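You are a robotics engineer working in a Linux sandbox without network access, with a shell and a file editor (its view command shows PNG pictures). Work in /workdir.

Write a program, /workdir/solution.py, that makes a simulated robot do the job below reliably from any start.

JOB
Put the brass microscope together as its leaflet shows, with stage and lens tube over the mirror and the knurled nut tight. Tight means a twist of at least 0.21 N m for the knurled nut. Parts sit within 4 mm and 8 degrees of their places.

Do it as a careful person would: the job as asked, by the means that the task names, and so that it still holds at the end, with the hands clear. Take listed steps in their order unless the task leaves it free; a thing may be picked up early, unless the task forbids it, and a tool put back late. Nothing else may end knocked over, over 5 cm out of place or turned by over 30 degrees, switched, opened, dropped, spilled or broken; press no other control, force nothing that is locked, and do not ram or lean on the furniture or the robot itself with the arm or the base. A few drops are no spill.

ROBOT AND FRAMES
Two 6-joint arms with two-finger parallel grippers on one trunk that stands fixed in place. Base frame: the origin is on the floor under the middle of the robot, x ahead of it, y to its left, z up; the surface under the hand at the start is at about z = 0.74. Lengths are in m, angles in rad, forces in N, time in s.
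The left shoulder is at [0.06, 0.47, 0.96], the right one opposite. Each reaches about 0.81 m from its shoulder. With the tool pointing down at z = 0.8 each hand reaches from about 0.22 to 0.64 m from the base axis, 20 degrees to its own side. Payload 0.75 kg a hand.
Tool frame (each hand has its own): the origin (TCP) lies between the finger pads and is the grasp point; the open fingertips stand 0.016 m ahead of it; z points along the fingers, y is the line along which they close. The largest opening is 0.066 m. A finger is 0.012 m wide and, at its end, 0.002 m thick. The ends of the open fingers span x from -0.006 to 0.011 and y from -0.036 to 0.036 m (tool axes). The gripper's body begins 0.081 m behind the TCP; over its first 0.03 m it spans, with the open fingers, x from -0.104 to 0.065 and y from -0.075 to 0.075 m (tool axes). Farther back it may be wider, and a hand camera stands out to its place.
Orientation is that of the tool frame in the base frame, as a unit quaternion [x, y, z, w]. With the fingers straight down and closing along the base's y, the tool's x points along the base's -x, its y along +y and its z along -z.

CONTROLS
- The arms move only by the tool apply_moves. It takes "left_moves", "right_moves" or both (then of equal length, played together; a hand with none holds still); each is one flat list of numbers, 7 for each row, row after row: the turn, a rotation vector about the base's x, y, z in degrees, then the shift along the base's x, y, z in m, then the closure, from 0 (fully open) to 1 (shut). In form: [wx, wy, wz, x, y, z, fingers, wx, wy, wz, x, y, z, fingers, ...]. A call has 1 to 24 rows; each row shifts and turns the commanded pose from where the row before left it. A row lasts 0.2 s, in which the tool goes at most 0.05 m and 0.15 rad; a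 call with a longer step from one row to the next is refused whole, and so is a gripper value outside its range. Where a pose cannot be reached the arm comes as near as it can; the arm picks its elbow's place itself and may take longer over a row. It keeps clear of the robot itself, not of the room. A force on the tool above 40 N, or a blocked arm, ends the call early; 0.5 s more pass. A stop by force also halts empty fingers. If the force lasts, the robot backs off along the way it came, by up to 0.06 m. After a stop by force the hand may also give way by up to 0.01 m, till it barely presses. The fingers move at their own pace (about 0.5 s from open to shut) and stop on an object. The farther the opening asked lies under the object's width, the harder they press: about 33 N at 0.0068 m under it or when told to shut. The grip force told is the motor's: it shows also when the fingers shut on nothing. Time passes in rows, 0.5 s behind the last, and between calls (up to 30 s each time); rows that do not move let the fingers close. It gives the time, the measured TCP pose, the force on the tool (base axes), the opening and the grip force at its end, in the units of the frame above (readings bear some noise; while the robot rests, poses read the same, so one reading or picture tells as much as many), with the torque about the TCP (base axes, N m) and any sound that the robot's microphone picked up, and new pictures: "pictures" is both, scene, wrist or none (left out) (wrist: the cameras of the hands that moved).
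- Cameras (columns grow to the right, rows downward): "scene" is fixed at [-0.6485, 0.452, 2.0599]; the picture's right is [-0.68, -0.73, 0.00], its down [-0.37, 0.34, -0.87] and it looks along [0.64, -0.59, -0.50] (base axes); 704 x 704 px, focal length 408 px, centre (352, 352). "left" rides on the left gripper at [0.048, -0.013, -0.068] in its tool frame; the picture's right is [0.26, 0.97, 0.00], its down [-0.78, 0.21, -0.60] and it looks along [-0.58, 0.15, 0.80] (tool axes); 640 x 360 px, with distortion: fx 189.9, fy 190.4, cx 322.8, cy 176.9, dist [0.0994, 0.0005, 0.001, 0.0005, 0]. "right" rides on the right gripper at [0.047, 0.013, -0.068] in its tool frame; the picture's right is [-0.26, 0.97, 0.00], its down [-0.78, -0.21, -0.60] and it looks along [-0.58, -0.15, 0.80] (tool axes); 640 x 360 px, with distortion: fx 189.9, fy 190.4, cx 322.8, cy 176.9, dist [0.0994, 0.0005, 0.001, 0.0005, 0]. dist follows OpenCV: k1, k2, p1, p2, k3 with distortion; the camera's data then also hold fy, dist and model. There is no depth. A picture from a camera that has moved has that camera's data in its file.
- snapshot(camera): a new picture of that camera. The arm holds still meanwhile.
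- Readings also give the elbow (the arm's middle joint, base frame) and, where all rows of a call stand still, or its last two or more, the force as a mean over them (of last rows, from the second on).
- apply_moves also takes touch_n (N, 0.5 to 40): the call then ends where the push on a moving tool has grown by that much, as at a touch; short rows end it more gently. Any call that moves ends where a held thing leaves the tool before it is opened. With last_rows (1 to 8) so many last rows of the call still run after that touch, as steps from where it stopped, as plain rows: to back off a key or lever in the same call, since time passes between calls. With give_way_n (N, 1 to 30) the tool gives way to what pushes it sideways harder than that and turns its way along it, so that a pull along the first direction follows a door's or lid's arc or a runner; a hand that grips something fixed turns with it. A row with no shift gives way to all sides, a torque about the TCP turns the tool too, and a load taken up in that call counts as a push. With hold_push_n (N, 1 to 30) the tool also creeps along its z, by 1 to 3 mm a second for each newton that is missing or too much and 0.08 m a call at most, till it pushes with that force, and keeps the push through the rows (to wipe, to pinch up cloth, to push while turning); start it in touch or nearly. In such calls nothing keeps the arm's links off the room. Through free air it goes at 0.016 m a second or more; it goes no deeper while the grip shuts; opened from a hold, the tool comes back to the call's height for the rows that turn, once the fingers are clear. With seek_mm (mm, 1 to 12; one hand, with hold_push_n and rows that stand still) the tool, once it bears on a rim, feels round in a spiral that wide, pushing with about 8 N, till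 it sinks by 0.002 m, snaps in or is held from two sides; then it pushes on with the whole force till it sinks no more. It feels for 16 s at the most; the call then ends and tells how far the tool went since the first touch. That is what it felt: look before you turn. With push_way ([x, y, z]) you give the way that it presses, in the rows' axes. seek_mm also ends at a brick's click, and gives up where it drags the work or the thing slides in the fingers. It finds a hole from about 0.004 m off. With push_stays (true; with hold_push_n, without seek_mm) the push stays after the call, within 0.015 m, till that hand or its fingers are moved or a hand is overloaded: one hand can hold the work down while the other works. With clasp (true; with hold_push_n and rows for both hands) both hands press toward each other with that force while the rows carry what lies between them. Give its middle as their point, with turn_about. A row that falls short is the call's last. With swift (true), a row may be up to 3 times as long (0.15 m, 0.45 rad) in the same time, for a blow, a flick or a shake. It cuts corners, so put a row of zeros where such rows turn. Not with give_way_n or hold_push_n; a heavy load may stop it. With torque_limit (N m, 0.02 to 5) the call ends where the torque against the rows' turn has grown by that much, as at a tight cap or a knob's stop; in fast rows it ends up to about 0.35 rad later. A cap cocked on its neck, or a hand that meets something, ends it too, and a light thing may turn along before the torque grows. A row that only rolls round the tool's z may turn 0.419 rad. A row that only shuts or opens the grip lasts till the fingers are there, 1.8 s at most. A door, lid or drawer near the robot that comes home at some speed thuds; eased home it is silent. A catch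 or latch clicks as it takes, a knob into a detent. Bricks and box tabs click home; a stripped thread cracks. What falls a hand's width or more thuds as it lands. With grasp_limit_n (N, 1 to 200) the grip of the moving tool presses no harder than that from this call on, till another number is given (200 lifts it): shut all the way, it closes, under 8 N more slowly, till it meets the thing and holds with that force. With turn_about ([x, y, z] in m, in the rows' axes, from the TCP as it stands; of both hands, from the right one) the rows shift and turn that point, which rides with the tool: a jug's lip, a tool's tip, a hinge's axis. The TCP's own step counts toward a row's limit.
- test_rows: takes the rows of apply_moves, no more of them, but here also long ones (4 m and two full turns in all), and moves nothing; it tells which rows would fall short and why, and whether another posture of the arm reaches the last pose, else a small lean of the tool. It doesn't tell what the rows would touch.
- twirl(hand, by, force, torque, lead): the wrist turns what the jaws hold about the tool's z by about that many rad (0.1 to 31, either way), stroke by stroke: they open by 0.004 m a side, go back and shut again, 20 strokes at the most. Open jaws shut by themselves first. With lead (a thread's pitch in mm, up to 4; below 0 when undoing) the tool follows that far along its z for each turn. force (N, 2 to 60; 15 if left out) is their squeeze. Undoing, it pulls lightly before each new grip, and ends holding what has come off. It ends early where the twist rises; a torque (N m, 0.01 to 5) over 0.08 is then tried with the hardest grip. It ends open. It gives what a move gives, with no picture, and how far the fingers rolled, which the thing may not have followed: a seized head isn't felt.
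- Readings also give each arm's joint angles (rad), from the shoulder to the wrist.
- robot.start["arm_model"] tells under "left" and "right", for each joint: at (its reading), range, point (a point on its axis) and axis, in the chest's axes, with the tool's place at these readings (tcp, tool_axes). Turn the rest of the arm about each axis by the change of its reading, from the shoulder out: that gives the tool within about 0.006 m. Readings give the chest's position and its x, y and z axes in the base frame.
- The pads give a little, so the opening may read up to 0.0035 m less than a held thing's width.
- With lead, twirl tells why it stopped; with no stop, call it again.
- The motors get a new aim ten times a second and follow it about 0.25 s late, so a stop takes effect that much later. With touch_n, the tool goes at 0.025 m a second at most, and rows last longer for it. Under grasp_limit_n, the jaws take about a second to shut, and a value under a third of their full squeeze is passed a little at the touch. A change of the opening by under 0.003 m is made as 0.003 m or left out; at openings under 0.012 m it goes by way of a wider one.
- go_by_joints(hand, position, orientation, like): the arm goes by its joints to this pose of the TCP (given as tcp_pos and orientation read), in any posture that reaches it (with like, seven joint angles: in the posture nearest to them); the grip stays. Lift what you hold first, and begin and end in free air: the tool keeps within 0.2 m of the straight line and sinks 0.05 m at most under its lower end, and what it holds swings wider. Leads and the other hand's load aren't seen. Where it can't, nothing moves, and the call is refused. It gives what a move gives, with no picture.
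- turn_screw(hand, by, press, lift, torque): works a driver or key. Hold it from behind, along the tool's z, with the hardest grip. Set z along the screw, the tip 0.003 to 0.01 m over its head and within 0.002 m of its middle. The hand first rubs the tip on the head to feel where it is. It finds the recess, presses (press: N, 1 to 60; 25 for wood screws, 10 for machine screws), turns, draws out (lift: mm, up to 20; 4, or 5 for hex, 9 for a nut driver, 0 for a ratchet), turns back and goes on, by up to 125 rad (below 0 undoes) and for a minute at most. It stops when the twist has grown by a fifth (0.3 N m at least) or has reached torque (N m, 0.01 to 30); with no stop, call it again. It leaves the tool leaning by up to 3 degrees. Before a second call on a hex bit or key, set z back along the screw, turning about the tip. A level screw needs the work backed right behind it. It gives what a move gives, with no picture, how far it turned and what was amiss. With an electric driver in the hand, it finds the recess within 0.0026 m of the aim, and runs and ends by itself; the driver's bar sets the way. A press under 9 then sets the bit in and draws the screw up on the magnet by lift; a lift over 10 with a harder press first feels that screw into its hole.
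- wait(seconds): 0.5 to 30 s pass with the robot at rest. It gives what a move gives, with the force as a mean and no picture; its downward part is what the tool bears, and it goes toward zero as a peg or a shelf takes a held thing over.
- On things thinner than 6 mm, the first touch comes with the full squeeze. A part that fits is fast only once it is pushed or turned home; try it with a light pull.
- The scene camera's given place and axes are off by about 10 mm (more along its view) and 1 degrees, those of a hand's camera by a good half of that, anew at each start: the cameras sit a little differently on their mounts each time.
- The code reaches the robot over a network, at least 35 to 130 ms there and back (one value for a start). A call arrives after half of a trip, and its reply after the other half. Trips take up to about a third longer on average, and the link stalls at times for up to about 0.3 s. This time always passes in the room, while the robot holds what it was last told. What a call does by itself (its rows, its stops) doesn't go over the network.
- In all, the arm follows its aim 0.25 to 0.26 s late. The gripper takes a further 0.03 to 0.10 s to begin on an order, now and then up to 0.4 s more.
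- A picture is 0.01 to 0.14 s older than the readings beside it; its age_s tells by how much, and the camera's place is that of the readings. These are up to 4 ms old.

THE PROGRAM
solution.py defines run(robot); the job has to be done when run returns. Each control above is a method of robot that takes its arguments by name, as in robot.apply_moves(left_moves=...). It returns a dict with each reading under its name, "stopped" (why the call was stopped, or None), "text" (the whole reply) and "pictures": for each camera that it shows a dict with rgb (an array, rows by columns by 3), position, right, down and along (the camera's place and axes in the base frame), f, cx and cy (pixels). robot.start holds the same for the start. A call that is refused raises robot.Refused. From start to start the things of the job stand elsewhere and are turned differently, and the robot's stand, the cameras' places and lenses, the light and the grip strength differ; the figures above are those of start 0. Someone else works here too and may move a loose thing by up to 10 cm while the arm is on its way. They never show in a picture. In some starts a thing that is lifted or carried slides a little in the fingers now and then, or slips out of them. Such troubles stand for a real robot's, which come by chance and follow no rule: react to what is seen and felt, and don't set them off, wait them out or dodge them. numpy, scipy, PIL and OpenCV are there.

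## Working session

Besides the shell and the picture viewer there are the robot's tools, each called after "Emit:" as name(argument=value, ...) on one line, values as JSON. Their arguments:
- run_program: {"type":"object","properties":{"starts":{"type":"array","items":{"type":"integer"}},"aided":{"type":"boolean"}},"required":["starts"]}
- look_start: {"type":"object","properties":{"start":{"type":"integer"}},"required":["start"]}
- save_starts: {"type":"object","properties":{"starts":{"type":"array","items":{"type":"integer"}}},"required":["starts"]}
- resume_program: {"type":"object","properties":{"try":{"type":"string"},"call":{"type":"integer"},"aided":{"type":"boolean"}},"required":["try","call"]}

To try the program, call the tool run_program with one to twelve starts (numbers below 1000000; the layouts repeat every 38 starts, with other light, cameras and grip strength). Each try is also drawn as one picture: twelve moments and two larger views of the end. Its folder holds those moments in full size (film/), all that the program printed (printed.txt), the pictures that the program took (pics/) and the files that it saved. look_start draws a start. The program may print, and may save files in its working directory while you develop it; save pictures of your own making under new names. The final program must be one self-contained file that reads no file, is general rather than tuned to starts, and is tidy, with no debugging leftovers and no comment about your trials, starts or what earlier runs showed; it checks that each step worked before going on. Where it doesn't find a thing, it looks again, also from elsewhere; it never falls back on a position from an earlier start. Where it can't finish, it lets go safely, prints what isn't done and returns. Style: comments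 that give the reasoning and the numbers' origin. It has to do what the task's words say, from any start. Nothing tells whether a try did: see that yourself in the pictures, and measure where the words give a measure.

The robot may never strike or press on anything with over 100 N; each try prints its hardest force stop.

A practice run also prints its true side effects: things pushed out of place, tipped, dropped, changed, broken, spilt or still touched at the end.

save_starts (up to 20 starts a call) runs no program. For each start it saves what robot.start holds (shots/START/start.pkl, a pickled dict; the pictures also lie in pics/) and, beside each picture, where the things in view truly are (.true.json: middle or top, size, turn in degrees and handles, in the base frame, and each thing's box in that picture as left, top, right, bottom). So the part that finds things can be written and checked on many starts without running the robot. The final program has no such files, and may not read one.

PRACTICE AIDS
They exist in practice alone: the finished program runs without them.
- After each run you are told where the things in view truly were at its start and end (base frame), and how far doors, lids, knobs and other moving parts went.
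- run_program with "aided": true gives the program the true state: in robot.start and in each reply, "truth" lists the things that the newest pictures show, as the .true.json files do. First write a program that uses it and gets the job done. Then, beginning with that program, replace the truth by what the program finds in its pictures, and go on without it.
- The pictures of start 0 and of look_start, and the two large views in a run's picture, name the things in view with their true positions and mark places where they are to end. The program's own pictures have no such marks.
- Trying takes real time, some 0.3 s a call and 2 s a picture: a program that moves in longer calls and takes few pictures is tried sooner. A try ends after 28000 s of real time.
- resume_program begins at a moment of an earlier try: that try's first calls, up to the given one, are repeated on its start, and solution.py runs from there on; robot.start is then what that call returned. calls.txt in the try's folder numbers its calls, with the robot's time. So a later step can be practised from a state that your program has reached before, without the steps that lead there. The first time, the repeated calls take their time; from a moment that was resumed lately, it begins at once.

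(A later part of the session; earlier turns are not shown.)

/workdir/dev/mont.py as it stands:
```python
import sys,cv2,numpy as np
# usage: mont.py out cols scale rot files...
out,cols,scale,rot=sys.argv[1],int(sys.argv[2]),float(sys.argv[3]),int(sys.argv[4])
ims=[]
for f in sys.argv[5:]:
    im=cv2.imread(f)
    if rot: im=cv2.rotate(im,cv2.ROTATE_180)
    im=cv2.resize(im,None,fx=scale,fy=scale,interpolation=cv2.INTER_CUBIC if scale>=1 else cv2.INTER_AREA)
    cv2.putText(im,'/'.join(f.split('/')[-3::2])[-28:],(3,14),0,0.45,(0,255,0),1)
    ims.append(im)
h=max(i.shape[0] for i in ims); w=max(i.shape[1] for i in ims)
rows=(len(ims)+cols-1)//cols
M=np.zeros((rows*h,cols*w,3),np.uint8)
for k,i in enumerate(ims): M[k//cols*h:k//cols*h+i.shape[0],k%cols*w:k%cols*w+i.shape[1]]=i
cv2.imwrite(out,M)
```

View /tmp/m.png

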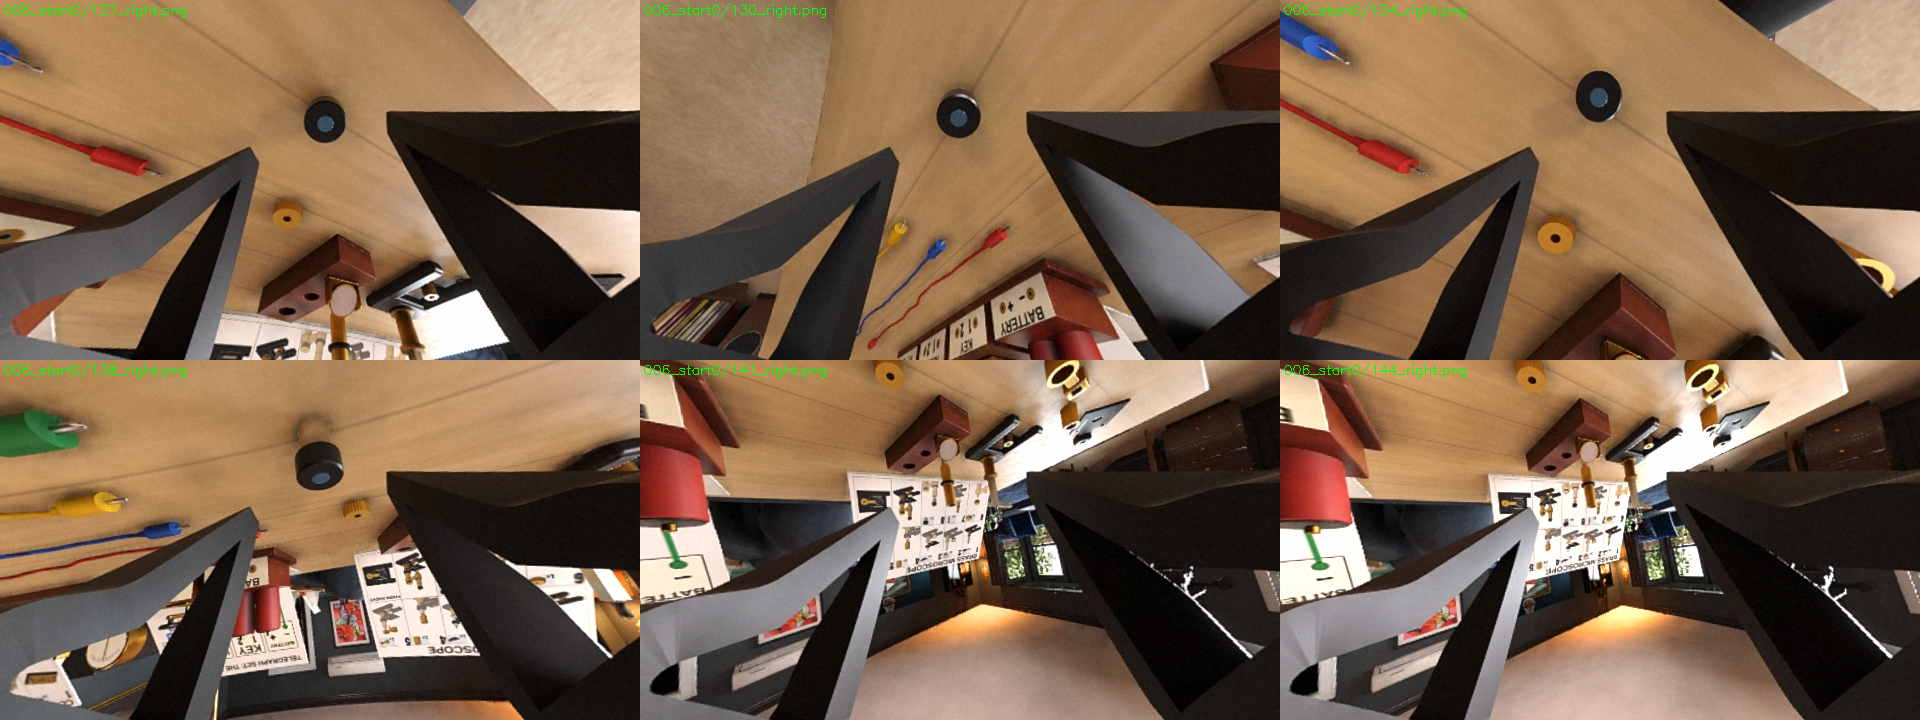

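```bash
cd /workdir; python3 - <<'E'
import pickle,numpy as np,cv2
from scipy.spatial.transform import Rotation as Rot
for s in range(40):
    S=pickle.load(open(f'shots/{s}/start.pkl','rb'))
    o=f'{s:2d} '
    for h in ('left','right'):
        p=S['pictures'][h]; g=cv2.cvtColor(p['rgb'],cv2.COLOR_RGB2GRAY).astype(np.float32)
        a=cv2.GaussianBlur(g,(0,0),0.6); b=cv2.GaussianBlur(g,(0,0),2)
        ga=np.hypot(*np.gradient(a)); gb=np.hypot(*np.gradient(b))
        m=gb>np.percentile(gb,97)
        R=Rot.from_quat(S[h+'_orientation']).as_matrix()
        c=R.T@(p['position']-S[h+'_tcp_pos']); al=R.T@p['along']
        noise=np.median(np.abs(g-cv2.medianBlur(g,3))[g>100])
        o+=f"{h[0]} sharp {np.percentile(ga[m],90)/np.percentile(gb[m],90):.2f} n{noise:.1f} f{p['f']:.0f} c{p['cx']:.0f},{p['cy']:.0f} k{p['dist'][0]:.3f} {np.round(c*1000,1)} {np.round(al,2)} | "
    print(o, np.round(S['pictures']['scene']['position'],2), S['pictures']['scene']['f'])
E
python3 dev/mont.py /tmp/m.png 4 0.75 0 shots/{1,2,3,4,5,6,7,8,9,10}/pics/000_{left,right}.png
```

```text
 0 l sharp 1.79 n1.0 f190 c323,177 k0.099 [ 46.5 -12.4 -66.8] [-0.58  0.15  0.8 ] | r sharp 2.15 n1.0 f190 c323,177 k0.099 [ 46.7  12.5 -68.4] [-0.58 -0.15  0.8 ] |  [-0.65  0.45  2.06] 407.8
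 1 l sharp 1.92 n1.0 f190 c323,177 k0.099 [ 48.  -12.  -66.9] [-0.58  0.15  0.8 ] | r sharp 2.14 n1.0 f190 c323,177 k0.099 [ 45.9  12.6 -66.8] [-0.58 -0.15  0.8 ] |  [-1.13  0.53  2.14] 572.3
 2 l sharp 2.17 n0.0 f190 c323,177 k0.099 [ 48.2 -12.8 -66.9] [-0.58  0.15  0.8 ] | r sharp 2.13 n0.0 f190 c323,177 k0.099 [ 48.1  12.5 -68.5] [-0.58 -0.15  0.8 ] |  [-0.06  0.95  1.87] 420.3
 3 l sharp 1.90 n1.0 f190 c323,177 k0.099 [ 47.7 -11.3 -66.5] [-0.58  0.15  0.8 ] | r sharp 1.64 n0.0 f190 c323,177 k0.099 [ 47.5  13.6 -68.7] [-0.58 -0.15  0.8 ] |  [-0.34  0.73  2.21] 405.4
 4 l sharp 1.81 n0.0 f190 c323,177 k0.099 [ 47.1 -13.4 -66.8] [-0.58  0.15  0.8 ] | r sharp 1.86 n0.0 f190 c323,177 k0.099 [ 47.6  11.9 -68.4] [-0.58 -0.15  0.8 ] |  [-0.74  1.2   2.22] 651.8
 5 l sharp 1.92 n1.0 f190 c323,177 k0.099 [ 48.4 -13.2 -67.1] [-0.58  0.15  0.8 ] | r sharp 2.04 n1.0 f190 c323,177 k0.099 [ 48.1  12.4 -68.5] [-0.58 -0.15  0.8 ] |  [-0.27  0.61  2.21] 422.9
 6 l sharp 2.18 n0.0 f190 c323,177 k0.099 [ 47.5 -13.7 -66.6] [-0.58  0.15  0.8 ] | r sharp 1.93 n1.0 f190 c323,177 k0.099 [ 47.6  11.8 -68.8] [-0.58 -0.15  0.8 ] |  [-0.59  2.01  2.28] 786.3
 7 l sharp 1.82 n1.0 f190 c323,177 k0.099 [ 48.3 -13.4 -66.6] [-0.58  0.15  0.8 ] | r sharp 1.94 n1.0 f190 c323,177 k0.099 [ 48.5  12.1 -68.5] [-0.58 -0.15  0.8 ] |  [-0.52  0.91  2.1 ] 489.2
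 8 l sharp 1.93 n0.0 f190 c323,177 k0.099 [ 47.4 -13.7 -66.9] [-0.58  0.15  0.8 ] | r sharp 2.11 n0.0 f190 c323,177 k0.099 [ 47.8  11.4 -68.7] [-0.58 -0.15  0.8 ] |  [-0.44  0.61  2.22] 413.6
 9 l sharp 1.96 n1.0 f190 c323,177 k0.099 [ 47.  -13.8 -66.6] [-0.58  0.15  0.8 ] | r sharp 2.28 n0.0 f190 c323,177 k0.099 [ 47.6  11.5 -68.8] [-0.58 -0.15  0.8 ] |  [-1.48  0.74  2.33] 682.3
10 l sharp 1.86 n1.0 f190 c323,177 k0.099 [ 47.7 -13.6 -66.6] [-0.58  0.15  0.8 ] | r sharp 2.20 n0.0 f190 c323,177 k0.099 [ 47.9  11.7 -68.7] [-0.58 -0.15  0.8 ] |  [-0.13 -0.01  1.48] 300.3
11 l sharp 2.02 n0.0 f190 c323,177 k0.099 [ 47.5 -13.6 -66.8] [-0.58  0.15  0.8 ] | r sharp 1.81 n1.0 f190 c323,177 k0.099 [ 47.7  11.6 -68.6] [-0.58 -0.15  0.8 ] |  [-0.85  0.39  2.  ] 436.7
12 l sharp 1.94 n0.0 f190 c323,177 k0.099 [ 46.8 -12.1 -66.5] [-0.58  0.15  0.8 ] | r sharp 1.95 n0.0 f190 c323,177 k0.099 [ 46.3  12.9 -68.6] [-0.58 -0.15  0.8 ] |  [-1.19  1.14  1.99] 779.2
13 l sharp 2.01 n0.0 f190 c323,177 k0.099 [ 46.4 -12.1 -66.9] [-0.58  0.15  0.8 ] | r sharp 1.86 n0.0 f190 c323,177 k0.099 [ 47.1  13.1 -68.1] [-0.58 -0.15  0.8 ] |  [-0.26  0.54  2.3 ] 384.3
14 l sharp 2.06 n1.0 f190 c323,177 k0.099 [ 46.7 -12.8 -66.3] [-0.58  0.15  0.8 ] | r sharp 1.97 n1.0 f190 c323,177 k0.099 [ 46.5  12.3 -68.7] [-0.58 -0.16  0.8 ] |  [-0.74  0.88  2.12] 565.1
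15 l sharp 1.87 n0.0 f190 c323,177 k0.099 [ 46.4 -11.5 -66.1] [-0.58  0.15  0.8 ] | r sharp 1.75 n1.0 f190 c323,177 k0.099 [ 46.9  13.1 -68.7] [-0.58 -0.15  0.8 ] |  [-0.12  0.    1.49] 341.4
16 l sharp 2.24 n0.0 f190 c323,177 k0.099 [ 47.9 -11.8 -66.9] [-0.58  0.15  0.8 ] | r sharp 2.03 n0.0 f190 c323,177 k0.099 [ 47.8  13.4 -68.7] [-0.58 -0.15  0.8 ] |  [-0.72  0.73  2.34] 514.9
17 l sharp 2.27 n1.0 f190 c323,177 k0.099 [ 48.4 -13.1 -67.2] [-0.58  0.15  0.8 ] | r sharp 1.68 n0.0 f190 c323,177 k0.099 [ 48.2  12.5 -68.3] [-0.58 -0.15  0.8 ] |  [-0.87  0.3   2.15] 437.3
18 l sharp 2.11 n0.0 f190 c323,177 k0.099 [ 48.4 -12.2 -67.2] [-0.58  0.15  0.8 ] | r sharp 1.73 n0.0 f190 c323,177 k0.099 [ 48.   12.6 -68.2] [-0.58 -0.15  0.8 ] |  [-0.63  0.5   2.23] 447.9
19 l sharp 2.00 n0.0 f190 c323,177 k0.099 [ 46.4 -13.2 -66.9] [-0.58  0.15  0.8 ] | r sharp 1.87 n1.0 f190 c323,177 k0.099 [ 47.2  12.  -68.7] [-0.58 -0.15  0.8 ] |  [-0.57  1.05  2.26] 525.2
20 l sharp 1.70 n0.0 f190 c323,177 k0.099 [ 47.  -13.7 -66.8] [-0.58  0.15  0.8 ] | r sharp 1.90 n0.0 f190 c323,177 k0.099 [ 47.3  12.  -68.7] [-0.58 -0.15  0.8 ] |  [-0.36  1.    2.22] 511.0
21 l sharp 1.86 n0.0 f190 c323,177 k0.099 [ 48.6 -12.5 -66.7] [-0.58  0.15  0.8 ] | r sharp 1.68 n0.0 f190 c323,177 k0.099 [ 48.4  13.  -68.7] [-0.58 -0.15  0.8 ] |  [-0.36  0.55  2.23] 381.2
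22 l sharp 2.24 n0.0 f190 c323,177 k0.099 [ 46.7 -11.9 -67. ] [-0.58  0.15  0.8 ] | r sharp 2.22 n1.0 f190 c323,177 k0.099 [ 46.8  12.5 -68.9] [-0.58 -0.15  0.8 ] |  [-0.12  0.01  1.49] 313.0
23 l sharp 2.08 n0.0 f190 c323,177 k0.099 [ 48.2 -11.7 -66.7] [-0.58  0.15  0.8 ] | r sharp 1.87 n0.0 f190 c323,177 k0.099 [ 47.9  13.6 -68.8] [-0.58 -0.15  0.8 ] |  [-0.86  0.72  2.11] 569.2
24 l sharp 2.16 n0.0 f190 c323,177 k0.099 [ 48.  -13.7 -66.8] [-0.58  0.15  0.8 ] | r sharp 1.91 n1.0 f190 c323,177 k0.099 [ 47.8  11.8 -68.7] [-0.58 -0.15  0.8 ] |  [-0.42  1.01  2.16] 527.6
25 l sharp 1.84 n0.0 f190 c323,177 k0.099 [ 46.3 -12.5 -66.7] [-0.58  0.15  0.8 ] | r sharp 1.92 n0.0 f190 c323,177 k0.099 [ 46.6  12.2 -68.8] [-0.58 -0.15  0.8 ] |  [-0.92  0.63  2.23] 541.3
26 l sharp 2.16 n0.0 f190 c323,177 k0.099 [ 47.9 -13.7 -66.9] [-0.58  0.15  0.8 ] | r sharp 1.93 n1.0 f190 c323,177 k0.099 [ 48.   12.  -68.5] [-0.58 -0.15  0.8 ] |  [-0.76  0.87  2.22] 550.4
27 l sharp 2.00 n1.0 f190 c323,177 k0.099 [ 46.7 -13.4 -66.7] [-0.58  0.15  0.8 ] | r sharp 2.25 n1.0 f190 c323,177 k0.099 [ 47.3  11.7 -68.4] [-0.58 -0.15  0.8 ] |  [-0.53  1.38  1.96] 639.6
28 l sharp 2.08 n0.0 f190 c323,177 k0.099 [ 47.4 -11.2 -66.8] [-0.58  0.15  0.8 ] | r sharp 2.10 n1.0 f190 c323,177 k0.099 [ 47.6  13.4 -68.6] [-0.58 -0.15  0.8 ] |  [-0.69  1.38  2.  ] 718.8
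29 l sharp 2.05 n0.0 f190 c323,177 k0.099 [ 47.  -11.7 -67.1] [-0.58  0.15  0.8 ] | r sharp 2.03 n1.0 f190 c323,177 k0.099 [ 47.1  13.  -68.4] [-0.58 -0.15  0.8 ] |  [-1.16  0.56  1.96] 561.8
30 l sharp 2.21 n1.0 f190 c323,177 k0.099 [ 48.5 -13.2 -66.8] [-0.58  0.15  0.8 ] | r sharp 1.65 n0.0 f190 c323,177 k0.099 [ 48.   12.1 -68.6] [-0.58 -0.15  0.8 ] |  [-0.12  0.03  1.49] 322.0
31 l sharp 2.04 n0.0 f190 c323,177 k0.099 [ 48.2 -13.1 -67.1] [-0.58  0.15  0.8 ] | r sharp 2.16 n0.0 f190 c323,177 k0.099 [ 47.8  12.6 -68.5] [-0.58 -0.15  0.8 ] |  [-0.36  0.54  2.33] 430.6
32 l sharp 2.02 n0.0 f190 c323,177 k0.099 [ 47.7 -13.4 -67.2] [-0.58  0.15  0.8 ] | r sharp 2.24 n0.0 f190 c323,177 k0.099 [ 48.1  12.5 -68.3] [-0.58 -0.15  0.8 ] |  [-0.27  0.61  2.18] 424.6
33 l sharp 2.17 n0.0 f190 c323,177 k0.099 [ 47.1 -13.5 -66.8] [-0.58  0.15  0.8 ] | r sharp 1.87 n0.0 f190 c323,177 k0.099 [ 47.3  11.6 -68.6] [-0.58 -0.15  0.8 ] |  [-0.38  2.58  2.12] 967.1
34 l sharp 1.88 n1.0 f190 c323,177 k0.099 [ 47.4 -13.7 -66.3] [-0.58  0.15  0.8 ] | r sharp 1.71 n1.0 f190 c323,177 k0.099 [ 47.5  11.8 -68.4] [-0.58 -0.15  0.8 ] |  [-0.12 -0.    1.48] 267.0
35 l sharp 1.75 n1.0 f190 c323,177 k0.099 [ 47.3 -11.9 -66.9] [-0.58  0.15  0.8 ] | r sharp 2.28 n1.0 f190 c323,177 k0.099 [ 47.4  13.1 -68.4] [-0.58 -0.15  0.8 ] |  [-0.13  0.03  1.49] 280.4
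36 l sharp 1.83 n1.0 f190 c323,177 k0.099 [ 48.6 -13.1 -66.8] [-0.58  0.15  0.8 ] | r sharp 1.97 n1.0 f190 c323,177 k0.099 [ 48.4  12.8 -68.7] [-0.58 -0.15  0.8 ] |  [-0.14  0.02  1.48] 334.8
37 l sharp 2.15 n1.0 f190 c323,177 k0.099 [ 47.  -13.4 -67.1] [-0.58  0.15  0.8 ] | r sharp 2.14 n0.0 f190 c323,177 k0.099 [ 47.3  12.1 -68.2] [-0.58 -0.15  0.8 ] |  [-1.    0.58  1.97] 401.9
38 l sharp 2.16 n1.0 f190 c323,177 k0.099 [ 47.1 -11.8 -66.8] [-0.58  0.15  0.8 ] | r sharp 2.06 n0.0 f190 c323,177 k0.099 [ 47.1  13.4 -68.4] [-0.58 -0.15  0.8 ] |  [-0.13  0.02  1.48] 365.7
39 l sharp 2.16 n1.0 f190 c323,177 k0.099 [ 46.8 -13.1 -66.7] [-0.58  0.15  0.8 ] | r sharp 1.72 n0.0 f190 c323,177 k0.099 [ 47.   12.  -68.6] [-0.58 -0.15  0.8 ] |  [-0.64  0.98  1.93] 568.8
```

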